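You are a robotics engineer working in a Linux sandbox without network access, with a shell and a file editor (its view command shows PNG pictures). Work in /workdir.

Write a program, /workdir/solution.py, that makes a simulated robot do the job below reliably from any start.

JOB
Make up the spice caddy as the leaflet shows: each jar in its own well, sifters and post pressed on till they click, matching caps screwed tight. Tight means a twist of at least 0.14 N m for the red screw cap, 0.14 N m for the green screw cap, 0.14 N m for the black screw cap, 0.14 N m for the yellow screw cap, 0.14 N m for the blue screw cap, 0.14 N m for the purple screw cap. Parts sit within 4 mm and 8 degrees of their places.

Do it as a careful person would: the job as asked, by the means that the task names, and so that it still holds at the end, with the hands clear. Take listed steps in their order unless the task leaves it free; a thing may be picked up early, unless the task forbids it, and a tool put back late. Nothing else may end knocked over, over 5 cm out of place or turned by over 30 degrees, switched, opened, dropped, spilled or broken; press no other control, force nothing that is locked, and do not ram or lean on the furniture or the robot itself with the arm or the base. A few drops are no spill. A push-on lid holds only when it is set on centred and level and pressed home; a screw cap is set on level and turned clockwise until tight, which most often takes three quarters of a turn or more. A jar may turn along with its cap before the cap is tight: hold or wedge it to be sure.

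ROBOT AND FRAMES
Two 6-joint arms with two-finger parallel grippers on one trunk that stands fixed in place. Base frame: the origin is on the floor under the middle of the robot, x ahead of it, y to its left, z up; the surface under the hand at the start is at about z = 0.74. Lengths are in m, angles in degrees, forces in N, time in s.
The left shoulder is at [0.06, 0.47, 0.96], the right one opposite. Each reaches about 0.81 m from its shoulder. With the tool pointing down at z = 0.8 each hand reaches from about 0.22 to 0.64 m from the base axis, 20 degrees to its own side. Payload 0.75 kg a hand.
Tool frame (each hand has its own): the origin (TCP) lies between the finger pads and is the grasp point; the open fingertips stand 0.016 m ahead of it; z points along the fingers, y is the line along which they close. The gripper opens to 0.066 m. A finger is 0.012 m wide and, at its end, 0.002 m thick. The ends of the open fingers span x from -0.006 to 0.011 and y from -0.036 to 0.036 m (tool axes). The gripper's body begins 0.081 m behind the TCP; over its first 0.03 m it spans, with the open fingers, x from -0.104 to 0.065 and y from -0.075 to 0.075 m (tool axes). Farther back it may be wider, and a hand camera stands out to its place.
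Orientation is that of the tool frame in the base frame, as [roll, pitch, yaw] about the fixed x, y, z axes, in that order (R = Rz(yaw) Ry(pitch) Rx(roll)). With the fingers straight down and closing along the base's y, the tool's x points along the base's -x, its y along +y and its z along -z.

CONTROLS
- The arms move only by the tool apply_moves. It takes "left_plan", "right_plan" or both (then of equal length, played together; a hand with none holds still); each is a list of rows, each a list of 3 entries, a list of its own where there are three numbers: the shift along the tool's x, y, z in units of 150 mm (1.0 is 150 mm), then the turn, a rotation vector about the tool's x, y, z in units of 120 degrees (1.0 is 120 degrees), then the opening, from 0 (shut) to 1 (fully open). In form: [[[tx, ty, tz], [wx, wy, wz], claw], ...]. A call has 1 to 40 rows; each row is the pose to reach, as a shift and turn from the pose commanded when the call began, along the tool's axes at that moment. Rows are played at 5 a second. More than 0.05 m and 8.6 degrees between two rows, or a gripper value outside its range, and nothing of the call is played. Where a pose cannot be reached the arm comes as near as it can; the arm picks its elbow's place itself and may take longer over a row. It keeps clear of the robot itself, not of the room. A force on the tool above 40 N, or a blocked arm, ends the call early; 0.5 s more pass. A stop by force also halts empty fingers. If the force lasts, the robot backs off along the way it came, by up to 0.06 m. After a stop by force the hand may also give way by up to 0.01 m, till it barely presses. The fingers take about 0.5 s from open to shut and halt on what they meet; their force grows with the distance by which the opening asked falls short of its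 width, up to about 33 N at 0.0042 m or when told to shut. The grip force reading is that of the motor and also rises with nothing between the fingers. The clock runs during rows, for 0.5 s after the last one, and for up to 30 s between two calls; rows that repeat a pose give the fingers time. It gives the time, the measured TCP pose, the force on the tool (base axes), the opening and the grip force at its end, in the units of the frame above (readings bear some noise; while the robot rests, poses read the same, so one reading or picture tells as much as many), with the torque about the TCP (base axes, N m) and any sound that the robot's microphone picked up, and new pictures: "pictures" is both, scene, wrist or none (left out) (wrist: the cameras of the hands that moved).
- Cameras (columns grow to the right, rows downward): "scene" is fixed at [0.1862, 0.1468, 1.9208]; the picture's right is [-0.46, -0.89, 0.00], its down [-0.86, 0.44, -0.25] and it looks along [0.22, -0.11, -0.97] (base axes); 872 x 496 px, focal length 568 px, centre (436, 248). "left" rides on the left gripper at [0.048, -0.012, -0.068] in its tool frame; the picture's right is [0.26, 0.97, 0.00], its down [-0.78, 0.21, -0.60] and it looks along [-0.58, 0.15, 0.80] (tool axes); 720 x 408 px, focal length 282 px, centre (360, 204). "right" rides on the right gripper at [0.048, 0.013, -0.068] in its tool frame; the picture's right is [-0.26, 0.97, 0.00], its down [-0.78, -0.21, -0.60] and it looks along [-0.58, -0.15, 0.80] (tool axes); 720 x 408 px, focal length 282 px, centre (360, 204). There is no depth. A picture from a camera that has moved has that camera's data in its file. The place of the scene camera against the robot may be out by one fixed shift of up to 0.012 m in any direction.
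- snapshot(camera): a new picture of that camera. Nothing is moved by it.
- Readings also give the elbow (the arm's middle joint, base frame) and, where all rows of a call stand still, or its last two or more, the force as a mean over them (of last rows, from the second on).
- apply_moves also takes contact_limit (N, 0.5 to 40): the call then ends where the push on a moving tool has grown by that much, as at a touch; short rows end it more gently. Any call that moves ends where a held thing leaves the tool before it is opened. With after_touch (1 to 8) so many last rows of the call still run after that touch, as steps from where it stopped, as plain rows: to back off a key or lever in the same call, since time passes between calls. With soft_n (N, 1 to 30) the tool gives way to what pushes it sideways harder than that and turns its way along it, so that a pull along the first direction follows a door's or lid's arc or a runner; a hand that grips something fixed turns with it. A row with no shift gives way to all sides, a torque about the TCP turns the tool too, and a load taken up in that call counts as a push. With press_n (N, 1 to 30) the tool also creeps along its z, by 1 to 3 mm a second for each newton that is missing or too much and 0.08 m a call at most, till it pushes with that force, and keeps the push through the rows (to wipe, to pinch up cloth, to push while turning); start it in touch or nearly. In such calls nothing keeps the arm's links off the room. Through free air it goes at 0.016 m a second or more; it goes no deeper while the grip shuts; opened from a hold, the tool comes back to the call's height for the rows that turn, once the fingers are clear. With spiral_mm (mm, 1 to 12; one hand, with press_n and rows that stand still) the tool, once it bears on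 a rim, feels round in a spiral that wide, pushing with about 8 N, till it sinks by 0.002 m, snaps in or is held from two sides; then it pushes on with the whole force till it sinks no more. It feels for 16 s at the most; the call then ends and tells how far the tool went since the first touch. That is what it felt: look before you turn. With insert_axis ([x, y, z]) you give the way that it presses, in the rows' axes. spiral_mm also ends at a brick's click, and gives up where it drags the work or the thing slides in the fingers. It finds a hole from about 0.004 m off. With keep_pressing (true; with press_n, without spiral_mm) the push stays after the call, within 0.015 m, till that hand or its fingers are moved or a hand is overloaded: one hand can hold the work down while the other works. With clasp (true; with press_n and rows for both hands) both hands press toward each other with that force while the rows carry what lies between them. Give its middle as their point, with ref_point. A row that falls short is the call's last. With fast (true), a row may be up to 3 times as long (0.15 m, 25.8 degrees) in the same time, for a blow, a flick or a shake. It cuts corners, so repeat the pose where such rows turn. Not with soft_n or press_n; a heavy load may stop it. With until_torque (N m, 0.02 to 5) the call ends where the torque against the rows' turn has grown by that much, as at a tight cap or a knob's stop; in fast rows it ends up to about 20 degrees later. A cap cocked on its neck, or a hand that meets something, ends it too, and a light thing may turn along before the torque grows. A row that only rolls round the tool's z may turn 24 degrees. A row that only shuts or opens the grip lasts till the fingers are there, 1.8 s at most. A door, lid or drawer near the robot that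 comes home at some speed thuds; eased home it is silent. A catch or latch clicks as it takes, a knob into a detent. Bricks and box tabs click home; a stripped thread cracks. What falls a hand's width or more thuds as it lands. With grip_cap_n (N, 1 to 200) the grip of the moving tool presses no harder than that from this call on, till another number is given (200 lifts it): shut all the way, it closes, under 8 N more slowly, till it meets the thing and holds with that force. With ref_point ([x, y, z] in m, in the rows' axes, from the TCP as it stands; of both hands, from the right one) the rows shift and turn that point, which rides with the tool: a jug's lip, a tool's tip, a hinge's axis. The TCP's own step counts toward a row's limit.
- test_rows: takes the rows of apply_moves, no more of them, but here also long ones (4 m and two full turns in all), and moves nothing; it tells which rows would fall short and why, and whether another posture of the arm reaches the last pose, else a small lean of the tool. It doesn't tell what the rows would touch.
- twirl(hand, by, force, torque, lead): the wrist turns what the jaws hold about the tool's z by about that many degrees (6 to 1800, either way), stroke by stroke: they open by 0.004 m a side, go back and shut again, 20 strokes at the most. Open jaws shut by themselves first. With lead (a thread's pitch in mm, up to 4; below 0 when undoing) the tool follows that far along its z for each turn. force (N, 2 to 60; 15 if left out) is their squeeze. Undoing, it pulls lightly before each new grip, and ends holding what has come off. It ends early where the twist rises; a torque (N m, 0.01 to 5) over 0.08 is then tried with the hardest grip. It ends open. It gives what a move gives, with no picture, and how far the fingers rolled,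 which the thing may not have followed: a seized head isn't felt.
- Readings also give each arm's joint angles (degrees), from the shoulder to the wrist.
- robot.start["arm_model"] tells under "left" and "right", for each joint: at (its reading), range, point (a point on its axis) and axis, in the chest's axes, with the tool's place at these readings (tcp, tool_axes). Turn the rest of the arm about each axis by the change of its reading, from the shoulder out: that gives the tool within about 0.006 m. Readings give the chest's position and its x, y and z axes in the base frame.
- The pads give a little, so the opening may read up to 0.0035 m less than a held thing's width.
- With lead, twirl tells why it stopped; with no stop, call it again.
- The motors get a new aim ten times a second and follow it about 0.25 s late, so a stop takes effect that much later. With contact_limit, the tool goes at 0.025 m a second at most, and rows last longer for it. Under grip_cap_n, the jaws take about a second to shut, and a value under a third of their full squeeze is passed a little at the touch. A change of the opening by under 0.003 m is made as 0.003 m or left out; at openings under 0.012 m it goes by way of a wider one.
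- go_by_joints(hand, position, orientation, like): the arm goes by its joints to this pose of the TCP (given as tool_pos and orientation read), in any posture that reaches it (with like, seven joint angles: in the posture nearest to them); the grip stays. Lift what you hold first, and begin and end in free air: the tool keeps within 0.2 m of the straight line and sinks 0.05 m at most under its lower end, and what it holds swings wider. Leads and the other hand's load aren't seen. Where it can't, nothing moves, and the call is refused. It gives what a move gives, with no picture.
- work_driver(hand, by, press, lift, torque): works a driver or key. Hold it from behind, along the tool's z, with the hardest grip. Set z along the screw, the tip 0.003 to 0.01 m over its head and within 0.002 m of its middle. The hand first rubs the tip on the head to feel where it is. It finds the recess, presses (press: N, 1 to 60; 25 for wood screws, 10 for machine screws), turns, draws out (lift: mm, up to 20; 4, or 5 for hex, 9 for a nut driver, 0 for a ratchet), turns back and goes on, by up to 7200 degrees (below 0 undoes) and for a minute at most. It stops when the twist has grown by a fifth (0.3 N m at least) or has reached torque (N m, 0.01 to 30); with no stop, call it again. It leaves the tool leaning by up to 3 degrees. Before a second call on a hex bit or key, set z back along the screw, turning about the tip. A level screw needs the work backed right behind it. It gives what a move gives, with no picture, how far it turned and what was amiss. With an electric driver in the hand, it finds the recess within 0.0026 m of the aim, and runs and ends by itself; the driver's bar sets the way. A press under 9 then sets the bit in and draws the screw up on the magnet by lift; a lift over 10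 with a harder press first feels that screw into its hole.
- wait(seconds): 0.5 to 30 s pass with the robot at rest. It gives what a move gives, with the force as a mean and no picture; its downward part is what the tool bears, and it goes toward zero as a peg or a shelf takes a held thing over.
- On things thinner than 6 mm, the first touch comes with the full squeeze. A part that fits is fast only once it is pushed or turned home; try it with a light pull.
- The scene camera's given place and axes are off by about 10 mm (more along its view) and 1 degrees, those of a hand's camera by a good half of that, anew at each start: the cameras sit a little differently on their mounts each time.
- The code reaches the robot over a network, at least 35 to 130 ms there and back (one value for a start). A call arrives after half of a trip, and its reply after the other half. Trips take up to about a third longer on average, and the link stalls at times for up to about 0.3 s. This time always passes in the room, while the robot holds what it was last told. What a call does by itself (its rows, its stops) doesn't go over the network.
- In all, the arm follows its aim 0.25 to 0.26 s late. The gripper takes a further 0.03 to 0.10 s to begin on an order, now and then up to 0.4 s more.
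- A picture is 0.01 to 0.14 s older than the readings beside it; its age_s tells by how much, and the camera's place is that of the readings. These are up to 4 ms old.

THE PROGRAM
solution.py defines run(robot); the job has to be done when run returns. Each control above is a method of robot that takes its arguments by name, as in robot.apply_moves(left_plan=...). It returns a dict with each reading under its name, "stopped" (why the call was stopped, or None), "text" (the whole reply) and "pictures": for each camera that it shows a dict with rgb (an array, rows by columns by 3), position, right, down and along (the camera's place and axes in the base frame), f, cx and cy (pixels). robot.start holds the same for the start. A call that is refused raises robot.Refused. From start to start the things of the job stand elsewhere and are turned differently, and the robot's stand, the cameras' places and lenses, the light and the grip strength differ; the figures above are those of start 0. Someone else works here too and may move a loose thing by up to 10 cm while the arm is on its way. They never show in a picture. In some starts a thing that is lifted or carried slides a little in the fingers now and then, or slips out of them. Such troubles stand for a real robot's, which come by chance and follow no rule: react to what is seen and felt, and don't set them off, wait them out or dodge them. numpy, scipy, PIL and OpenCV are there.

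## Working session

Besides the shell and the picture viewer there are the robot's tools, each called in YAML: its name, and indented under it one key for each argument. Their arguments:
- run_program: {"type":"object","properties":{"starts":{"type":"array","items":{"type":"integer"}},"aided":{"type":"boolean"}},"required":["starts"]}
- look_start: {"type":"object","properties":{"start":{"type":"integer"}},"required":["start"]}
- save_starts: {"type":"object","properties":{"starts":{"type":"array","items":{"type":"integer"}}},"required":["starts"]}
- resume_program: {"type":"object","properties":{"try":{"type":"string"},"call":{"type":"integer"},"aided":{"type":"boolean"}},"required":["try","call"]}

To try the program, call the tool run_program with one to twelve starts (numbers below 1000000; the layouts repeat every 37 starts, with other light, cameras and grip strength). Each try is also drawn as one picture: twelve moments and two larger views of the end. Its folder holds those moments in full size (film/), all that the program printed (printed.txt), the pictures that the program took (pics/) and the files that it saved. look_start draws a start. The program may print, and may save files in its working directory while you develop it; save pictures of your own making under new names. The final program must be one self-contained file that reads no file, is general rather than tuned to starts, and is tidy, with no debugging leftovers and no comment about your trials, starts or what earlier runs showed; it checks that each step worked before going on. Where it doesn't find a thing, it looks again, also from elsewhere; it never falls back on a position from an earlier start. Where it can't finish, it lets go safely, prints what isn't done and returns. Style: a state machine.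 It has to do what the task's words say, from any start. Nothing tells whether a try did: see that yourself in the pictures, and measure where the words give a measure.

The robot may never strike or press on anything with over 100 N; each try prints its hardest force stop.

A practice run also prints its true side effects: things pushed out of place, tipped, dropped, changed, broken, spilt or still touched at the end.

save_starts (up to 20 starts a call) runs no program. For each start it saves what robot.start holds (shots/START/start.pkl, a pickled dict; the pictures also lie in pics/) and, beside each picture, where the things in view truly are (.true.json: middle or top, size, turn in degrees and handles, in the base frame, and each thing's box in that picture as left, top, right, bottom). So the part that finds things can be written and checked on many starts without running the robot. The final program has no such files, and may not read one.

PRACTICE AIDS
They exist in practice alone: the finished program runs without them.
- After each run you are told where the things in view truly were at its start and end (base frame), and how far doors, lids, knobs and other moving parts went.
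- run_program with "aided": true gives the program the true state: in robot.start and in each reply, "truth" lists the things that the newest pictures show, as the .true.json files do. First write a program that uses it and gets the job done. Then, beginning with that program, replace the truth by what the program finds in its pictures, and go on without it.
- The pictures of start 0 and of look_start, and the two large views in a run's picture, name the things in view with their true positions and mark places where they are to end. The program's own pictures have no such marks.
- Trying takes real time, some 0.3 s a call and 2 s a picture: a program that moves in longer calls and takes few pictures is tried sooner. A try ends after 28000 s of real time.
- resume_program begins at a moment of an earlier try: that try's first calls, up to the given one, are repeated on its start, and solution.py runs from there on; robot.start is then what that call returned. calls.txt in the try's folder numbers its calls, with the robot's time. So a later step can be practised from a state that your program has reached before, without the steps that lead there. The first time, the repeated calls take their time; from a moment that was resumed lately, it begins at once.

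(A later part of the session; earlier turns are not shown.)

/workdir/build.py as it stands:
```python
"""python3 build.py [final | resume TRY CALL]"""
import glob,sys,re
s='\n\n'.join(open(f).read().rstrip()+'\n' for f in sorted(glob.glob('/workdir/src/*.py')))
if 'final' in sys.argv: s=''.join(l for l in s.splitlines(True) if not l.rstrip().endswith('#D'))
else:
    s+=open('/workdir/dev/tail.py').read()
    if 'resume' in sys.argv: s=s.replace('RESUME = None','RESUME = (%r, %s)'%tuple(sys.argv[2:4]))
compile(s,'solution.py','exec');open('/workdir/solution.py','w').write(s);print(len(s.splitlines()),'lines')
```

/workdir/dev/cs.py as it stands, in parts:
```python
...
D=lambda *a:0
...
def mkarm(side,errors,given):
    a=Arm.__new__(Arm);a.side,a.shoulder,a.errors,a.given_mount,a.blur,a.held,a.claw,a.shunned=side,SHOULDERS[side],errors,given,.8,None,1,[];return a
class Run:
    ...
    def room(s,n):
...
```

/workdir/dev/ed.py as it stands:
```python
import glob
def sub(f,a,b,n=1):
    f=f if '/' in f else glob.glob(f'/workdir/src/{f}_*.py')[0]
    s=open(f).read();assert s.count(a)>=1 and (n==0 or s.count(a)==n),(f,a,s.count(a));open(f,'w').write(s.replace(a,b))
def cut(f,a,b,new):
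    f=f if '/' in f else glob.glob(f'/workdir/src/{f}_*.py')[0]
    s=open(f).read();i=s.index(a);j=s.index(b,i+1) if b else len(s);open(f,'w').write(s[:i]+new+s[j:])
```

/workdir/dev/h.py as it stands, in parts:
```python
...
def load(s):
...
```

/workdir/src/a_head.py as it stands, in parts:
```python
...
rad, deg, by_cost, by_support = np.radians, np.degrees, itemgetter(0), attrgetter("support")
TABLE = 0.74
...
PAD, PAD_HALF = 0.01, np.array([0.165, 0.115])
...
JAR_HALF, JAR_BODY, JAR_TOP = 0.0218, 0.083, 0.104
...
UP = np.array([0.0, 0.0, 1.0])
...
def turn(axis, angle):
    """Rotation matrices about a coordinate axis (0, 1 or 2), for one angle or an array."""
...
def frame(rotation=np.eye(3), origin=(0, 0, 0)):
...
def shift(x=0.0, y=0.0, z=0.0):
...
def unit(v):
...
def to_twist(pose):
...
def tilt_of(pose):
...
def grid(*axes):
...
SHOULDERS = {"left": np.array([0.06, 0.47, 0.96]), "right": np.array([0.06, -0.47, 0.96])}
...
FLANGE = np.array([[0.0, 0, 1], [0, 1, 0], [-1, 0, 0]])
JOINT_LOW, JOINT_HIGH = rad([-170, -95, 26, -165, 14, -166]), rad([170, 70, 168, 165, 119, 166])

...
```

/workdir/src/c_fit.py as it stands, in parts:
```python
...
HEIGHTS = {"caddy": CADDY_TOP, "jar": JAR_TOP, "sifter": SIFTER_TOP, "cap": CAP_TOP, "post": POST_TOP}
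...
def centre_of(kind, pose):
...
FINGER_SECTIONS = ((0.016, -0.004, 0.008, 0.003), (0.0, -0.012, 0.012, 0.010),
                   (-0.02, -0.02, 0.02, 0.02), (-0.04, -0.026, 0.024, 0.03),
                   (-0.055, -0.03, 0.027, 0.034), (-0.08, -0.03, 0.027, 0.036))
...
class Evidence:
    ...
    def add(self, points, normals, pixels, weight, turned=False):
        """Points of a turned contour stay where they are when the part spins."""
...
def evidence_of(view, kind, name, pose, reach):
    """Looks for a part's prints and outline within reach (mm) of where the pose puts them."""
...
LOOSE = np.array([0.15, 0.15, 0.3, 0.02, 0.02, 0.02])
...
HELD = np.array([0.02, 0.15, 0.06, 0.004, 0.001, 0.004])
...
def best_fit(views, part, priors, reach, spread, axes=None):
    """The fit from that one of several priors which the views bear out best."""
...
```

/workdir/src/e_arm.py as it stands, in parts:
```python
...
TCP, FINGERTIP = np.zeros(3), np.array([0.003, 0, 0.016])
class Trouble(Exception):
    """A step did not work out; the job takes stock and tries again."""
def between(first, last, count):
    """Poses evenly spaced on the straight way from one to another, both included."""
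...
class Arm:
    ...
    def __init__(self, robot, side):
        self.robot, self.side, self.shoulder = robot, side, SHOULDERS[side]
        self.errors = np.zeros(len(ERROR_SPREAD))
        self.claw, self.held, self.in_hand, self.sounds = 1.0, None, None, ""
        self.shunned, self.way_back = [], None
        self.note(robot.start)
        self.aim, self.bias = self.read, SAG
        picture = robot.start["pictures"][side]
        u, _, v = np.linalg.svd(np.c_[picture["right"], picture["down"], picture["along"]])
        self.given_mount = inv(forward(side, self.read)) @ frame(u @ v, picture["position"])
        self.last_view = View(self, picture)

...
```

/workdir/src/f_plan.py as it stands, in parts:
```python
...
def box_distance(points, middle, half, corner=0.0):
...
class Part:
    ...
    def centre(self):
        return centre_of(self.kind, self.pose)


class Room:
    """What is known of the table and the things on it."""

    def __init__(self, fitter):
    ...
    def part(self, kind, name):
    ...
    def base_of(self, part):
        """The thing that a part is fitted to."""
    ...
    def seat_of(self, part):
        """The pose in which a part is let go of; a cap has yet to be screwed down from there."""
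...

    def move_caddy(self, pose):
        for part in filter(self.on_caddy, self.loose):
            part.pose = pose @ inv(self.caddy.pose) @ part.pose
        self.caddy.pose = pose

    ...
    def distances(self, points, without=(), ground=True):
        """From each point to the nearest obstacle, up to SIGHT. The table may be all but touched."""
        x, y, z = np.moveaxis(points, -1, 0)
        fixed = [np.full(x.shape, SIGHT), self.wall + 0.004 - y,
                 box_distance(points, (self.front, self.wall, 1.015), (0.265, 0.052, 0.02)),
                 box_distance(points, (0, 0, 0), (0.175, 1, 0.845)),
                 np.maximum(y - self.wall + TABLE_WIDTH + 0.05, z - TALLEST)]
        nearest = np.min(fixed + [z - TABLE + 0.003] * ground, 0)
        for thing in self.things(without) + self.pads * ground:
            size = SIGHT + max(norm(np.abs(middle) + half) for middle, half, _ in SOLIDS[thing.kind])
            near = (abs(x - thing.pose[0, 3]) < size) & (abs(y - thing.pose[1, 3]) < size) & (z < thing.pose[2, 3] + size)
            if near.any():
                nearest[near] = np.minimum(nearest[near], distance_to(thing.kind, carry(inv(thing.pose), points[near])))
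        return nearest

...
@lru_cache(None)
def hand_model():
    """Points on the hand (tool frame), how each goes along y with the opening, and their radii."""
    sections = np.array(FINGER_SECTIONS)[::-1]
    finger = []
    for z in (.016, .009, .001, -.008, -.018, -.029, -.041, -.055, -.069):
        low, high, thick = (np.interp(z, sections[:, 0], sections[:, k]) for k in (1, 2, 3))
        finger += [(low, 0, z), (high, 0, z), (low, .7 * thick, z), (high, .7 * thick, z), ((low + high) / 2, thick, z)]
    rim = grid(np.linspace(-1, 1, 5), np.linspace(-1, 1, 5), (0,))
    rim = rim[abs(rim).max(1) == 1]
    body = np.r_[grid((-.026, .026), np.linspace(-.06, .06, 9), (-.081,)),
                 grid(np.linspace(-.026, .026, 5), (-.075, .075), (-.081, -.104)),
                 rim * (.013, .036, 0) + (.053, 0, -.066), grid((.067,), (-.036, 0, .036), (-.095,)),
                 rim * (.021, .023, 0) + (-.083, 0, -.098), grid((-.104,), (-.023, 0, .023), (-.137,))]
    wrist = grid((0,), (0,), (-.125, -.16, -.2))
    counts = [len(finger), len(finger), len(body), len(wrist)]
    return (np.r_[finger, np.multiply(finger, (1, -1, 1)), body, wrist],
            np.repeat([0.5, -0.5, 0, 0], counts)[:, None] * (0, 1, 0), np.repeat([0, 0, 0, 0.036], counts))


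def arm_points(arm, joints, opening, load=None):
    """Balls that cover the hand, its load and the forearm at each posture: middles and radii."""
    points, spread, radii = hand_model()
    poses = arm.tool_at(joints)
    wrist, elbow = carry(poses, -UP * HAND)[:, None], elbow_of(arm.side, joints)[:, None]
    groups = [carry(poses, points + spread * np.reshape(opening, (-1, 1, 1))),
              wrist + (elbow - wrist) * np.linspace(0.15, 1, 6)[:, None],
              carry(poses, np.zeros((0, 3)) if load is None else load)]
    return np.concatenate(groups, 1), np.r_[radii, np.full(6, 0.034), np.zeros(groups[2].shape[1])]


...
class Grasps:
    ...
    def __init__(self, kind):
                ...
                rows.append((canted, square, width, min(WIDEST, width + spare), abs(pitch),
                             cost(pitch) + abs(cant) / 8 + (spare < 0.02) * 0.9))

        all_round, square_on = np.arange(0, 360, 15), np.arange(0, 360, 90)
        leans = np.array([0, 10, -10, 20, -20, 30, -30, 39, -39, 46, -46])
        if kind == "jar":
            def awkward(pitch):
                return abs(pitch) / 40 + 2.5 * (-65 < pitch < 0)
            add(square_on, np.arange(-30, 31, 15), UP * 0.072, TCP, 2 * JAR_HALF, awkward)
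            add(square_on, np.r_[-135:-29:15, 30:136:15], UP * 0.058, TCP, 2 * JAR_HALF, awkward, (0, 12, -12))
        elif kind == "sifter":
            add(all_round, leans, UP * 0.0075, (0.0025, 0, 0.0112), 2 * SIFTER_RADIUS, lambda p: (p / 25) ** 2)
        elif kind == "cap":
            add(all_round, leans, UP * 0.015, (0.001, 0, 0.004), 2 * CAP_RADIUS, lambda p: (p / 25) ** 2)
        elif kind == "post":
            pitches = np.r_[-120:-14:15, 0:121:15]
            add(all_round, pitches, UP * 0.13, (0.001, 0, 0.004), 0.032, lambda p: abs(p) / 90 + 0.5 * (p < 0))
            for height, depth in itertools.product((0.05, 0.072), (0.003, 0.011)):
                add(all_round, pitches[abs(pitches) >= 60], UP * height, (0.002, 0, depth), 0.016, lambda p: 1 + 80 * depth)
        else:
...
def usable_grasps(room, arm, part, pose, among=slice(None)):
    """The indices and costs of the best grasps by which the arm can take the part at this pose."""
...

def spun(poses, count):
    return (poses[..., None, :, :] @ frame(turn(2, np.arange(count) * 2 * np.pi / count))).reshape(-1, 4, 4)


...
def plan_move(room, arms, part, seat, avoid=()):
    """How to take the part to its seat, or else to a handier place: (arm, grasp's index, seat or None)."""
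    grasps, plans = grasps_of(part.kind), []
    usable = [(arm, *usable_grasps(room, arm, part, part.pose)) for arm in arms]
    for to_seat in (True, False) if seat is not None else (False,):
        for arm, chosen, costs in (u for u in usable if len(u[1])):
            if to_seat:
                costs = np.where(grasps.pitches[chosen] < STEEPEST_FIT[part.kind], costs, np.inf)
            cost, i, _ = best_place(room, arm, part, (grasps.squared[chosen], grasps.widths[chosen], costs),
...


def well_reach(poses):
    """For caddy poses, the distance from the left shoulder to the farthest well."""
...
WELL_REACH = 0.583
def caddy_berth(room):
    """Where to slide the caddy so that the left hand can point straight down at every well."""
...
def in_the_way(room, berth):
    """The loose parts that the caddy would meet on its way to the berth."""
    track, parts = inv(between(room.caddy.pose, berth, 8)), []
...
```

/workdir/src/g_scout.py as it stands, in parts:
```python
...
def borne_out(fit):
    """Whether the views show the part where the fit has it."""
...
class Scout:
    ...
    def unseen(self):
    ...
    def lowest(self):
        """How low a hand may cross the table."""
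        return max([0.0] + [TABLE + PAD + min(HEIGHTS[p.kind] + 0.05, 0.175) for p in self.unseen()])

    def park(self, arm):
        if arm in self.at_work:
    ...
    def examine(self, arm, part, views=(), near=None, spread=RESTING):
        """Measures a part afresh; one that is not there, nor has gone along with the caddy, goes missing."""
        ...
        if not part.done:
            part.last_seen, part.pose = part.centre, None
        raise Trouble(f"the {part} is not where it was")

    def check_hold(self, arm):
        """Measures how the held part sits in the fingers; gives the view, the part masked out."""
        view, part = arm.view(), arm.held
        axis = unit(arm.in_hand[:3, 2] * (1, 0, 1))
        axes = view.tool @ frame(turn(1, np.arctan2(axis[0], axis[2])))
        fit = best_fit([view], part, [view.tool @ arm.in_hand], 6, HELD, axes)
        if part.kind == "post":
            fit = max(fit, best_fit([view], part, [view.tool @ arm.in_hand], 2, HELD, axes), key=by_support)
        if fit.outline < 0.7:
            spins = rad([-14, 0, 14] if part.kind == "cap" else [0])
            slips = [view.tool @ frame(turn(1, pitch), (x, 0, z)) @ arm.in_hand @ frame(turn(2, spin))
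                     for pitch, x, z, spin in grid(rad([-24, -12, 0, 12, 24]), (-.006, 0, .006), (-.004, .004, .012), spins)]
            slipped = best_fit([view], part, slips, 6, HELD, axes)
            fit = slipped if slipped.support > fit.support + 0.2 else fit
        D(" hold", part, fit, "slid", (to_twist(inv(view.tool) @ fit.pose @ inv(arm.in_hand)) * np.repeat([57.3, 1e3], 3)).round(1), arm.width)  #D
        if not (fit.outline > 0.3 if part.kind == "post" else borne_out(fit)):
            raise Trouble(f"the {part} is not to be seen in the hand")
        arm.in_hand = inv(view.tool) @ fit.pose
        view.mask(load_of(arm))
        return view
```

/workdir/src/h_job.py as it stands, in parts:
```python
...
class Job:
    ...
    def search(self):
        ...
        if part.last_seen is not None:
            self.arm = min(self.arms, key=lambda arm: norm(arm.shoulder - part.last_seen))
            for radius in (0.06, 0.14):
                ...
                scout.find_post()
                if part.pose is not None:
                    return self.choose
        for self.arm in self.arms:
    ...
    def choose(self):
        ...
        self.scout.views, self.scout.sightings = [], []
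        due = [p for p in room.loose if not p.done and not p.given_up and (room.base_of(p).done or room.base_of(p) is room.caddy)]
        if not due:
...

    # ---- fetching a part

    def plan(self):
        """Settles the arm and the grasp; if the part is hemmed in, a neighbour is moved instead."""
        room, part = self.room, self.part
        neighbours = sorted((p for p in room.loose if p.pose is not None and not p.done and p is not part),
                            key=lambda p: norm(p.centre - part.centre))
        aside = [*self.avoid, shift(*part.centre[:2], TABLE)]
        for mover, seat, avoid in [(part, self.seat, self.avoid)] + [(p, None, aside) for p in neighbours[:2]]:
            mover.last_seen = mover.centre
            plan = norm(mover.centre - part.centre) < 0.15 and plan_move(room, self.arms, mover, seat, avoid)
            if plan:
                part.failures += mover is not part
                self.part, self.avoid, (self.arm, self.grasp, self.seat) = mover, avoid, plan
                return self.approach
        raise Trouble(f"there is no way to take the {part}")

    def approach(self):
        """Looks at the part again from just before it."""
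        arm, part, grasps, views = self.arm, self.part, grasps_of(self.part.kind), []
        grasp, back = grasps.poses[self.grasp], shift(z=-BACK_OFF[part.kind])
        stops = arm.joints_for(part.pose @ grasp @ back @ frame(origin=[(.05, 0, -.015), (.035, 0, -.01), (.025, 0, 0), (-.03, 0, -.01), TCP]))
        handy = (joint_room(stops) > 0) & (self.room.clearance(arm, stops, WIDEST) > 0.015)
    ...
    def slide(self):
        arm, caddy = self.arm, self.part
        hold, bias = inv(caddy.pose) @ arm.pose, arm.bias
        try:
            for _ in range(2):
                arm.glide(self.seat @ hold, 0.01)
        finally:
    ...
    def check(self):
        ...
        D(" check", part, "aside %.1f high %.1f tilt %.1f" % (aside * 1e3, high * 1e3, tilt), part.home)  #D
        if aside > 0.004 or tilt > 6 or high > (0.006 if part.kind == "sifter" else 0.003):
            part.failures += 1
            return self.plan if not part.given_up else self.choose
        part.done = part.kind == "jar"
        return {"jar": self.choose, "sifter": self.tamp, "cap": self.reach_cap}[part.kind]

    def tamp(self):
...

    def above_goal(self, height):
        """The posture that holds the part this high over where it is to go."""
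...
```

```bash
cd /workdir && python3 - <<'EOF'
from dev.ed import *
# A, D
sub('f',"add(square_on, np.arange(-30, 31, 15), UP * 0.072, TCP, 2 * JAR_HALF, awkward)","add(square_on, np.arange(-30, 31, 15), UP * 0.072, (-0.005, 0, 0), 2 * JAR_HALF, awkward)")
sub('f',"""awkward, (0, 12, -12))
""","""awkward, (0, 12, -12))
            add(square_on, (-135, -120, -90, 90, 120, 135), UP * 0.024, TCP, 2 * JAR_HALF, lambda p: 7, (0, 12, -12))
""")
sub('f','''def hand_model():
    """Points on the hand (tool frame), how each goes along y with the opening, and their radii."""
    sections = np.array(FINGER_SECTIONS)[::-1]
''','''def hand_model(wedging):
    """Points on the hand (tool frame), how each goes along y with the opening, and their radii.

    Fingers that may wedge a neighbour aside count as being as thin as their tips.
    """
    sections = np.array(FINGER_SECTIONS)[::-1]
    sections[:, 3] = np.maximum(sections[:, 3] - 0.014 * wedging, sections[-1, 3])
''')
sub('f',"points, spread, radii = hand_model()","points, spread, radii = hand_model(arm.wedging)")
sub('e',"self.shunned, self.way_back = [], None","self.shunned, self.way_back, self.wedging = [], None, False")
sub('f',"""    usable = [(arm, *usable_grasps(room, arm, part, part.pose)) for arm in arms]
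""","""    usable = [(arm, *usable_grasps(room, arm, part, part.pose)) for arm in arms]
    if part.failures and not any(len(chosen) for _, chosen, _ in usable):
        usable = [(arm, *wedging_grasps(room, arm, part)) for arm in arms]
""")
sub('f','''def spun(poses, count):''','''def wedging_grasps(room, arm, part):
    arm.wedging = True
    found = usable_grasps(room, arm, part, part.pose)
    arm.wedging = False
    return found


def spun(poses, count):''')
# E
sub('f',"""                 box_distance(points, (0, 0, 0), (0.175, 1, 0.845)),
""","""                 box_distance(points, (0, 0, 0), (0.175, 1, 0.845)),
                 *(box_distance(points, shoulder, (0.07, 0.07, 0.12), 0.07) for shoulder in SHOULDERS.values()),
""")
sub('a',"rad([170, 70, 168, 165, 119, 166])","rad([170, 70, 160, 165, 119, 166])")
# F
sub('f','''    def move_caddy(self, pose):''','''    def on_seat(self, part):
        """Whether the part is on its seat, though perhaps not yet home."""
        return part.done or (self.is_due(part) and tilt_of(part.pose) < 20
                             and norm((part.pose - self.seat_of(part))[:3, 3]) < 0.012)

    def is_due(self, part):
        return not part.done and not part.given_up and (self.base_of(part).done or self.base_of(part) is self.caddy)

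    def move_caddy(self, pose):''')
sub('f','''    """The loose parts that the caddy would meet on its way to the berth."""''','''    """The loose parts that lie on the caddy, or that it would meet on its way to the berth."""''')
sub('f',"""        if part.pose is not None:
            gaps = distance_to""","""        if part.pose is not None and not room.on_seat(part):
            gaps = distance_to""")
cut('h',"        due = [p for p in room.loose if not p.done","    # ---- fetching a part",'''        due = list(filter(room.is_due, room.loose))
        if not due:
            return self.finish
        berth = room.caddy.pose
        if well_reach(berth) > WELL_REACH and not any(p.done for p in room.loose[3:]):
            self.part, berth = room.caddy, caddy_berth(room)
        if berth is None:
            raise Trouble("there is no room for the caddy within reach")
        blockers = [p for p in in_the_way(room, berth) if p.failures < 5]
        D("berth", berth[:2, 3].round(3), *blockers) if blockers or berth is not room.caddy.pose else 0  #D
        if blockers:
            self.part = min(blockers, key=lambda p: (p.failures, tilt_of(p.pose) > 45))
            self.seat, self.avoid = None, between(room.caddy.pose, berth, 4)
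        elif berth is not room.caddy.pose:
            self.seat, self.avoid = berth, ()
        else:
            self.part = min(due, key=lambda p: (p.step, p.failures // 2 + p.moves // 4, -p.moves, tilt_of(p.pose) > 45))
            self.seat, self.avoid = room.seat_of(self.part), ()
            if room.on_seat(self.part):
                return self.check
        return self.plan

''')
EOF
grep -n "def cut" -A8 dev/ed.py; sed -n 50,85p src/h_job.py; sed -i 's/a.claw,a.shunned=side,SHOULDERS\[side\],errors,given,.8,None,1,\[\];/&a.wedging=False;/' dev/cs.py
```

```text
5:def cut(f,a,b,new):
6-    f=f if '/' in f else glob.glob(f'/workdir/src/{f}_*.py')[0]
7-    s=open(f).read();i=s.index(a);j=s.index(b,i+1) if b else len(s);open(f,'w').write(s[:i]+new+s[j:])
        scout.find_post()
        if part.pose is None:
            part.failures += 2
            raise Trouble(f"the {part} is nowhere to be seen")
        return self.choose

    def choose(self):
        """Takes up the next part in the leaflet's order."""
        room, missing = self.room, self.scout.missing()
        if room.caddy.given_up:
            return self.finish
        if not self.mapped:
            return self.survey
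        if missing:
            self.part = missing[0]
            return self.search
        self.scout.views, self.scout.sightings = [], []
        due = list(filter(room.is_due, room.loose))
        if not due:
            return self.finish
        berth = room.caddy.pose
        if well_reach(berth) > WELL_REACH and not any(p.done for p in room.loose[3:]):
            self.part, berth = room.caddy, caddy_berth(room)
        if berth is None:
            raise Trouble("there is no room for the caddy within reach")
        blockers = [p for p in in_the_way(room, berth) if p.failures < 5]
        D("berth", berth[:2, 3].round(3), *blockers) if blockers or berth is not room.caddy.pose else 0  #D
        if blockers:
            self.part = min(blockers, key=lambda p: (p.failures, tilt_of(p.pose) > 45))
            self.seat, self.avoid = None, between(room.caddy.pose, berth, 4)
        elif berth is not room.caddy.pose:
            self.seat, self.avoid = berth, ()
        else:
            self.part = min(due, key=lambda p: (p.step, p.failures // 2 + p.moves // 4, -p.moves, tilt_of(p.pose) > 45))
            self.seat, self.avoid = room.seat_of(self.part), ()
            if room.on_seat(self.part):
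```

```bash
cd /workdir && cat > dev/ds.py <<'EOF'
"""jumps of things in truth while the hand is open and away; drops"""
import glob,sys,pickle,numpy as np
for d in sorted(glob.glob(f'/workdir/runs/{sys.argv[1]}*')):
    R=pickle.load(open(d+'/dump.pkl','rb'))['replies'];last={};lift=None
    for n,r in enumerate(R,1):
        if r['stopped'] and 'left the tool' in r['stopped']:
            h='left' if 'left hand' in r['stopped'] else 'right';k=n-2
            while abs(R[k][h+'_width']-R[n-2][h+'_width'])<.002: k-=1
            print(d[-3:],n,'DROP calls since grip',n-k-2,'dt %.1f'%(r['time']-R[k+1]['time']),(np.array(r[h+'_tool_pos'])-R[k][h+'_tool_pos']).round(3),R[n-2][h+'_width'])
        for t in r.get('truth') or []:
            c=np.array(t['centre']);key=t['name']
            if key in last and last[key][0]==n-1 and np.linalg.norm(c-last[key][1])>.015:
                ds=[[np.linalg.norm(np.array(x[h+'_tool_pos'])-last[key][1]) for x in (R[n-2],r)] for h in('left','right')];h=int(ds[1][0]<ds[0][0])
                if ds[h][0]>.04 or R[n-2][('left','right')[h]+'_width']>.047: print(d[-3:],n,key,(c-last[key][1]).round(3),np.round(ds[h],3))
            last[key]=n,c
EOF
python3 dev/ds.py 01[689] | head -50
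```

```text
t45 2 sifter [ 0.114 -0.049  0.   ] [0.381 0.335]
t45 3 sifter [ 0.114 -0.049  0.   ] [0.335 0.336]
t45 4 sifter [ 0.114 -0.049  0.   ] [0.336 0.418]
t45 5 sifter [ 0.114 -0.049  0.   ] [0.418 0.419]
t45 6 sifter [ 0.114 -0.049  0.   ] [0.419 0.324]
t45 7 sifter [ 0.114 -0.049  0.   ] [0.324 0.323]
t45 8 sifter [ 0.114 -0.049  0.   ] [0.323 0.384]
t45 9 sifter [ 0.114 -0.049  0.   ] [0.384 0.384]
t45 10 sifter [ 0.114 -0.049  0.   ] [0.384 0.362]
t45 11 sifter [ 0.114 -0.049  0.   ] [0.362 0.343]
t45 12 sifter [ 0.114 -0.049  0.   ] [0.343 0.344]
t45 13 sifter [ 0.114 -0.049  0.   ] [0.344 0.402]
t45 14 sifter [ 0.114 -0.049  0.   ] [0.402 0.402]
t45 15 sifter [ 0.114 -0.049  0.   ] [0.402 0.396]
t45 16 sifter [ 0.114 -0.049  0.   ] [0.396 0.405]
t45 17 sifter [ 0.114 -0.049  0.   ] [0.405 0.405]
t45 18 sifter [ 0.114 -0.049  0.   ] [0.405 0.387]
t45 19 sifter [ 0.114 -0.049  0.   ] [0.387 0.388]
t45 20 sifter [ 0.114 -0.049  0.   ] [0.388 0.445]
t45 21 sifter [ 0.114 -0.049  0.   ] [0.445 0.445]
t45 22 sifter [ 0.114 -0.049  0.   ] [0.445 0.251]
t45 23 sifter [ 0.114 -0.049  0.   ] [0.251 0.25 ]
t45 24 sifter [ 0.114 -0.049  0.   ] [0.25  0.156]
t45 25 sifter [ 0.114 -0.049  0.   ] [0.156 0.156]
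t45 26 sifter [ 0.114 -0.049  0.   ] [0.156 0.334]
t45 27 sifter [ 0.114 -0.049  0.   ] [0.334 0.334]
t45 28 sifter [ 0.114 -0.049  0.   ] [0.334 0.235]
t45 29 sifter [ 0.114 -0.049  0.   ] [0.235 0.235]
t45 30 sifter [ 0.114 -0.049  0.   ] [0.235 0.307]
t45 31 sifter [ 0.114 -0.049  0.   ] [0.307 0.308]
t45 32 sifter [ 0.114 -0.049  0.   ] [0.308 0.185]
t45 33 sifter [ 0.114 -0.049  0.   ] [0.185 0.185]
t45 34 sifter [ 0.114 -0.049  0.   ] [0.185 0.234]
t45 35 sifter [ 0.114 -0.049  0.   ] [0.234 0.234]
t45 36 sifter [ 0.114 -0.049  0.   ] [0.234 0.192]
t45 37 sifter [ 0.114 -0.049  0.   ] [0.192 0.192]
t45 38 sifter [ 0.114 -0.049  0.   ] [0.192 0.275]
t45 39 sifter [ 0.114 -0.049  0.   ] [0.275 0.276]
t45 40 sifter [ 0.114 -0.049  0.   ] [0.276 0.253]
t45 41 sifter [ 0.114 -0.049  0.   ] [0.253 0.253]
t45 42 sifter [ 0.114 -0.049  0.   ] [0.253 0.323]
t45 43 sifter [ 0.114 -0.049  0.   ] [0.323 0.323]
t45 44 sifter [ 0.114 -0.049  0.   ] [0.323 0.323]
t45 45 sifter [ 0.114 -0.049  0.   ] [0.323 0.323]
t45 46 sifter [ 0.114 -0.049  0.   ] [0.323 0.322]
t45 47 sifter [ 0.114 -0.049  0.   ] [0.322 0.322]
t45 48 sifter [ 0.114 -0.049  0.   ] [0.322 0.322]
t45 49 sifter [ 0.114 -0.049  0.   ] [0.322 0.322]
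t45 50 sifter [ 0.114 -0.049  0.   ] [0.322 0.323]
t45 51 sifter [ 0.114 -0.049  0.   ] [0.323 0.323]Traceback (most recent call last):
  File "/workdir/dev/ds.py", line 14, in <module>
    if ds[h][0]>.04 or R[n-2][('left','right')[h]+'_width']>.047: print(d[-3:],n,key,(c-last[key][1]).round(3),np.round(ds[h],3))
                                                                  ~~~~~^^^^^^^^^^^^^^^^^^^^^^^^^^^^^^^^^^^^^^^^^^^^^^^^^^^^^^^^^^
BrokenPipeError: [Errno 32] Broken pipe
```

```bash
cd /workdir && sed -i "s/if key in last and/if 'sifter' not in key and key in last and/" dev/ds.py && python3 dev/ds.py 01[689] > /tmp/o.txt; wc -l /tmp/o.txt; head -40 /tmp/o.txt; grep -h "sifter is not where" runs/01[689]*/log.txt | wc -l
```

```text
101 /tmp/o.txt
t45 173 spice caddy [-0.071  0.075  0.   ] [0.061 0.167]
t45 1183 square mustard jar [-0.001  0.     0.021] [0.06  0.081]
t45 1185 square mustard jar [ 0.015 -0.022  0.007] [0.06  0.129]
t45 1186 square mustard jar [-0.066  0.057 -0.033] [0.106 0.107]
t45 1722 DROP calls since grip 11 dt 15.3 [0.009 0.001 0.003] 0.0439
t45 1722 square pepper jar [-0.016  0.008  0.003] [0.048 0.054]
t45 1942 DROP calls since grip 3 dt 9.2 [0.016 0.008 0.002] 0.0449
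t45 2087 red screw cap [ 0.004 -0.058  0.   ] [0.074 0.051]
t45 2473 square mustard jar [-0.01  -0.008 -0.008] [0.175 0.179]
t45 2483 square mustard jar [0.008 0.013 0.01 ] [0.162 0.189]
t45 2484 square mustard jar [0.015 0.016 0.   ] [0.174 0.203]
t45 2485 spice caddy [-0.015 -0.024  0.   ] [0.306 0.267]
t45 2485 square paprika jar [-0.021 -0.027  0.   ] [0.264 0.231]
t45 2485 square thyme jar [-0.015 -0.028  0.   ] [0.326 0.291]
t45 2485 square mustard jar [-0.024 -0.023 -0.011] [0.181 0.15 ]
t45 2485 square salt jar [-0.014 -0.021  0.   ] [0.288 0.251]
t45 2485 square onion jar [-0.008 -0.021  0.   ] [0.365 0.328]
t45 2485 green screw cap [-0.015 -0.028  0.   ] [0.33  0.299]
t45 2485 black screw cap [-0.009 -0.028  0.   ] [0.4   0.367]
t45 2485 blue screw cap [-0.014 -0.021  0.   ] [0.292 0.261]
t45 2492 square mustard jar [-0.017 -0.018  0.006] [0.179 0.146]
t45 2494 square mustard jar [ 0.033  0.048 -0.04 ] [0.17  0.202]
t48 198 spice caddy [ 0.041 -0.015  0.   ] [0.189 0.186]
t48 283 spice caddy [-0.142  0.055  0.   ] [0.062 0.217]
t48 485 square pepper jar [ 0.002 -0.018 -0.012] [0.072 0.123]
t48 1347 DROP calls since grip 3 dt 9.4 [0.012 0.007 0.001] 0.0448
t48 1347 square paprika jar [-0.017  0.002  0.   ] [0.131 0.138]
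t48 1347 square salt jar [-0.016  0.011  0.002] [0.051 0.056]
t48 2050 square mustard jar [-0.103  0.049  0.   ] [0.218 0.151]
t48 2065 square mustard jar [-0.035  0.075 -0.04 ] [0.085 0.05 ]
t54 180 spice caddy [-0.178  0.097  0.   ] [0.063 0.267]
t54 209 square onion jar [ 0.268 -0.065 -0.03 ] [0.042 0.27 ]
t54 211 square onion jar [-0.109  0.061  0.029] [0.043 0.143]
t54 1558 DROP calls since grip 3 dt 9.0 [0.015 0.007 0.001] 0.0445
100 242 spice caddy [0.072 0.    0.   ] [0.251 0.127]
100 262 spice caddy [-0.093  0.035  0.   ] [0.056 0.155]
100 263 spice caddy [-0.104  0.03   0.   ] [0.057 0.163]
101 153 spice caddy [-0.069  0.092  0.   ] [0.062 0.178]
101 905 square salt jar [-0.002  0.002  0.017] [0.065 0.083]
102 158 spice caddy [-0.096  0.095  0.   ] [0.063 0.202]
29
```

```bash
cd /workdir && tail -n +41 /tmp/o.txt | grep -v "caddy.*\[0.0[56]"; grep "sifter is not where" runs/019*/log.txt | cut -c10-90; python3 dev/lg.py 018_start100 236 256 s | cut -c1-130
```

```text
103 98 yellow screw cap [0.07  0.033 0.   ] [0.149 0.167]
103 431 square salt jar [-0.012 -0.01   0.003] [0.018 0.043]
103 435 square salt jar [-0.019 -0.042 -0.031] [0.037 0.067]
104 406 square pepper jar [ 0.036 -0.015  0.   ] [0.062 0.043]
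104 1349 square pepper jar [-0.004  0.015  0.002] [0.045 0.051]
104 1349 black screw cap [-0.004  0.02   0.002] [0.004 0.021]
104 1751 DROP calls since grip 1 dt 1.1 [ 0.171 -0.047  0.039] 0.0281
105 86 black screw cap [ 0.082 -0.002  0.   ] [0.109 0.205]
107 1618 spice caddy [-0.035  0.038  0.   ] [0.175 0.177]
107 1618 square paprika jar [-0.027  0.044  0.   ] [0.201 0.138]
107 1618 square thyme jar [-0.035  0.043  0.   ] [0.147 0.158]
107 1618 square pepper jar [-0.043  0.042  0.   ] [0.125 0.209]
107 1618 square mustard jar [-0.027  0.035  0.   ] [0.209 0.13 ]
107 1618 square salt jar [-0.034  0.035  0.   ] [0.159 0.152]
107 1618 square onion jar [-0.041  0.034  0.   ] [0.139 0.205]
107 1618 red screw cap [-0.027  0.044  0.   ] [0.177 0.098]
107 1618 green screw cap [-0.035  0.043  0.   ] [0.112 0.125]
107 1618 black screw cap [-0.043  0.042  0.   ] [0.082 0.186]
107 1618 yellow screw cap [-0.027  0.035  0.   ] [0.187 0.088]
107 1618 blue screw cap [-0.034  0.035  0.   ] [0.127 0.117]
107 1717 spice caddy [ 0.059 -0.087  0.   ] [0.18 0.17]
107 1717 square paprika jar [ 0.064 -0.084  0.   ] [0.131 0.197]
107 1717 square thyme jar [ 0.059 -0.084  0.   ] [0.136 0.16 ]
107 1717 square pepper jar [ 0.052 -0.084  0.   ] [0.18  0.158]
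107 1717 square mustard jar [ 0.065 -0.092  0.   ] [0.175 0.176]
107 1717 square salt jar [ 0.059 -0.092  0.   ] [0.178 0.133]
107 1717 square onion jar [ 0.052 -0.091  0.   ] [0.214 0.131]
107 1717 red screw cap [ 0.064 -0.084  0.   ] [0.09  0.171]
107 1717 green screw cap [ 0.059 -0.084  0.   ] [0.096 0.127]
107 1717 black screw cap [ 0.052 -0.084  0.   ] [0.152 0.126]
107 1717 yellow screw cap [ 0.065 -0.091  0.   ] [0.146 0.147]
107 1717 blue screw cap [ 0.059 -0.092  0.   ] [0.15  0.092]
110 197 square thyme jar [-0.067  0.058 -0.014] [0.115 0.11 ]
110 197 square pepper jar [-0.037  0.028  0.003] [0.128 0.156]
110 423 DROP calls since grip 3 dt 8.6 [-0.029 -0.047  0.066] 0.0428
111 1564 spice caddy [-0.027  0.015  0.   ] [0.211 0.186]
111 1564 square paprika jar [-0.028  0.014  0.   ] [0.261 0.13 ]
111 1564 square thyme jar [-0.028  0.014  0.001] [0.22  0.142]
111 1564 square pepper jar [-0.026  0.014  0.   ] [0.203 0.191]
111 1564 square mustard jar [-0.028  0.016  0.   ] [0.215 0.176]
111 1564 square salt jar [-0.027  0.016  0.   ] [0.164 0.186]
111 1564 square onion jar [-0.026  0.016  0.   ] [0.141 0.226]
111 1564 red screw cap [-0.028  0.014  0.   ] [0.243 0.088]
111 1564 green screw cap [-0.03   0.014  0.001] [0.198 0.105]
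111 1564 black screw cap [-0.026  0.014  0.   ] [0.179 0.165]
111 1564 yellow screw cap [-0.028  0.016  0.   ] [0.193 0.148]
112 425 square paprika jar [0.061 0.033 0.   ] [0.056 0.034]
113 157 DROP calls since grip 3 dt 6.0 [-0.008  0.001  0.195] 0.0302
113 424 square thyme jar [0.036 0.011 0.   ] [0.548 0.077]
start108/log.txt:680 1012 TROUBLE onion sifter the onion sifter is not where it w
start109/log.txt:463 731 TROUBLE onion sifter the onion sifter is not where it wa
start114/log.txt:756 1153 TROUBLE thyme sifter the thyme sifter is not where it w
236 creep 12.2/1.6 7.0/1.1 5.6/1.4 3.3/0.7 0.6/0.1 [-6. 9. 2.]
241 update onion jar p1.0/1.0 o0.83/31 w1 [ 0.3414 -0.1209 0.7609] t91.2 err[ 3 -5 -1] tt90 #15 moved [ 0.9 -1.2 0.2]
241 STATE choose onion jar left
241 STATE make_room onion jar left
241 berth [0.407 0.13 ]
241 STATE plan caddy left
241 plans caddy [(0.3, 'left', 10, True)]
241 STATE approach caddy left
245 update caddy p0.2/6.5 o0.00/0 w0 [0.5224 0.0641 0.7577] t0.4 err[-83 -15 -1] tt0 #17 moved [-16.3 -10. -0.8]
247 update caddy p5.4/5.5 o0.00/0 w2 [0.6111 0.0739 0.7584] t0.3 err[ 6 -5 0] tt0 #20 moved [72.6 -0.1 -0. ]
248 STATE choose caddy left
248 STATE make_room caddy left
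248 berth [0.407 0.135]
248 STATE plan caddy left
248 plans caddy [(1.0, 'left', 20, True)]
248 STATE approach caddy left
252 update caddy p5.0/5.0 o0.00/0 w2 [0.6108 0.0741 0.7584] t0.4 err[ 6 -5 0] tt0 #21 moved [-0.3 0.2 0. ]
253 STATE take caddy left
```

```bash
cd /workdir && python3 - <<'EOF'
from dev.ed import *
sub('g',"""        return max([0.0] + [TABLE + PAD + min(HEIGHTS[p.kind] + 0.05, 0.175) for p in self.unseen()])
""","""        return max([0.0] + [TABLE + PAD + min(HEIGHTS[p.kind] + 0.05, 0.175) for p in self.unseen()]
                   + [min(p.last_seen[2] + HEIGHTS[p.kind] / 2 + 0.04, 0.99) for p in self.unseen() if p.last_seen is not None])
""")
cut('g','''    def check_hold(self, arm):''','',
'''    def check_hold(self, arm):
        """Measures how the held part sits in the fingers, unless it turns nothing telling to the camera."""
        view, part = arm.view(), arm.held
        axis = unit(arm.in_hand[:3, 2] * (1, 0, 1))
        axes, before = view.tool @ frame(turn(1, np.arctan2(axis[0], axis[2]))), view.tool @ arm.in_hand
        due = evidence_of(view, part.kind, part.name, before, 2)
        if part.kind == "jar" and not due.prints_due and due.edges_due < 20:
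            return
        fit = max((best_fit([view], part, [before], reach, HELD, axes) for reach in (2, 6)), key=by_support)
        if fit.outline < 0.7 or not fit.witnesses:
            spins = rad([-14, 0, 14] if part.kind == "cap" else [0])
            slips = [view.tool @ frame(turn(1, pitch), (x, 0, z)) @ arm.in_hand @ frame(turn(2, spin))
                     for pitch, x, z, spin in grid(rad([-24, -12, 0, 12, 24]), (-.006, 0, .006), (-.004, .004, .012), spins)]
            slipped = best_fit([view], part, slips, 6, HELD, axes)
            fit = slipped if slipped.witnesses and slipped.support > fit.support + 0.2 else fit
        D(" hold", part, fit, "slid", (to_twist(inv(view.tool) @ fit.pose @ inv(arm.in_hand)) * np.repeat([57.3, 1e3], 3)).round(1), arm.width)  #D
        if not (fit.outline > 0.3 if part.kind == "post" else fit.witnesses and borne_out(fit)):
            raise Trouble(f"the {part} is not to be seen in the hand")
        arm.in_hand = inv(view.tool) @ fit.pose


''')
sub('h',"""        if aside > 0.004 or tilt > 6 or high > (0.006 if part.kind == "sifter" else 0.003):
            part.failures += 1
            return self.plan if not part.given_up else self.choose
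        part.done = part.kind == "jar"
        return {"jar": self.choose, "sifter": self.tamp, "cap": self.reach_cap}[part.kind]
""","""        if (np.array([aside, high, tilt]) > SEATED_WITHIN[part.kind]).any():
            part.failures += 1
            return self.plan if not part.given_up else self.choose
        if part.kind == "jar":
            part.pose, part.done = self.room.seat_of(part), True
        return {"jar": self.choose, "sifter": self.tamp, "cap": self.reach_cap}[part.kind]
""")
sub('h',"PECKS = ","""SEATED_WITHIN = {"jar": (0.011, 0.007, 9), "sifter": (0.004, 0.006, 6), "cap": (0.004, 0.003, 6)}
PECKS = """)
sub('h',"""                return self.approach
        raise Trouble(f"there is no way to take the {part}")
""","""                return self.approach
        self.arm = self.nearest_arm(part.centre)
        for doubted in [part] + [p for p in neighbours[:2] if norm(p.centre - part.centre) < 0.15] if part.failures == 1 else ():
            self.scout.examine(self.arm, doubted, spread=LOOSE / 3)
        raise Trouble(f"there is no way to take the {part}")
""")
sub('h',"self.arm = min(self.arms, key=lambda arm: norm(arm.shoulder - part.last_seen))","self.arm = self.nearest_arm(part.last_seen)")
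sub('h',"""    def above_goal(self, height):""","""    def nearest_arm(self, point):
        return min(self.arms, key=lambda arm: norm(arm.shoulder - point))

    def above_goal(self, height):""")
sub('h',"""        hold, bias = inv(caddy.pose) @ arm.pose, arm.bias
""","""        hold, bias = inv(caddy.pose) @ arm.pose, arm.bias
        for pushed in in_the_way(self.room, self.seat):
            pushed.lose()
""")
sub('h',"part.last_seen, part.pose = part.centre, None","part.lose()",0)
sub('g',"part.last_seen, part.pose = part.centre, None","part.lose()",0)
sub('f',"""        return centre_of(self.kind, self.pose)

""","""        return centre_of(self.kind, self.pose)

    def lose(self):
        self.last_seen, self.pose = self.centre, None

""")
EOF
python3 build.py && python3 dev/lint.py | tail -5; python3 dev/r4.py 019_start110 153 jar THYME | head -3; cat > dev/r9.py <<'EOF'
exec(open('/workdir/dev/cs.py').read())
D=print
R=Run('019_start110');room,arms=R.room(153)
for nm in ('THYME','PEPPER'):
    p=room.part('jar',nm);p.failures=1;p.last_seen=p.centre;print(plan_move(room,arms,p,None,[room.caddy.pose]))
R=Run('019_start112');room,arms=R.room(463);p=room.part('jar','PAPRIKA');p.last_seen=p.centre;print(plan_move(room,arms,p,room.seat_of(p)))
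EOF
python3 dev/r9.py
```

```text
2391 lines
unused []
long lines 24
[0.474 0.26  0.786] r 0.464 [[-0.99, -0.07, -0.11], [0.13, -0.56, -0.82], [0.0, -0.83, 0.56]]
152 [array([], dtype=int64), array([], dtype=float64)]
483 90 0.054 9.8 clear -0.0004 [ 0.     0.041 -0.008] above 0.0075
plans thyme jar [(17.8, 'left', 90, False)]
(<__main__.Arm object at 0x7fd66bff9590>, np.int64(479), None)
plans pepper jar [(19.1, 'left', 90, False)]
(<__main__.Arm object at 0x7fd66bff9590>, np.int64(481), None)
plans paprika jar [(17.9, 'left', 120, False)]
(<__main__.Arm object at 0x7fd661dd1e00>, np.int64(542), None)
```

```bash
cd /workdir && python3 - <<'EOF'
from dev.ed import *
cut('h','''        room, part = self.room, self.part
        neighbours = sorted(''','''    def approach(self):''','''        room, part = self.room, self.part
        gaps = {p: norm(p.centre - part.centre) for p in room.loose if p.pose is not None and not p.done and p is not part}
        neighbours = [p for p in sorted(gaps, key=gaps.get)[:2] if gaps[p] < 0.15]
        aside = [*self.avoid, shift(*part.centre[:2], TABLE)]
        for mover, seat, avoid in [(part, self.seat, self.avoid)] + [(p, None, aside) for p in neighbours]:
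            mover.last_seen = mover.centre
            plan = plan_move(room, self.arms, mover, seat, avoid)
            if plan:
                part.failures += mover is not part
                self.part, self.avoid, (self.arm, self.grasp, self.seat) = mover, avoid, plan
                return self.approach
        self.arm = self.nearest_arm(part.centre)
        if part.failures % 3 == 1:
            for doubted in [part] + neighbours:
                self.scout.examine(self.arm, doubted, spread=LOOSE / 3)
        raise Trouble(f"there is no way to take the {part}")

''')
EOF
python3 build.py && python3 dev/lint.py | tail -3
```

```text
2392 lines
unused []
long lines 24
```

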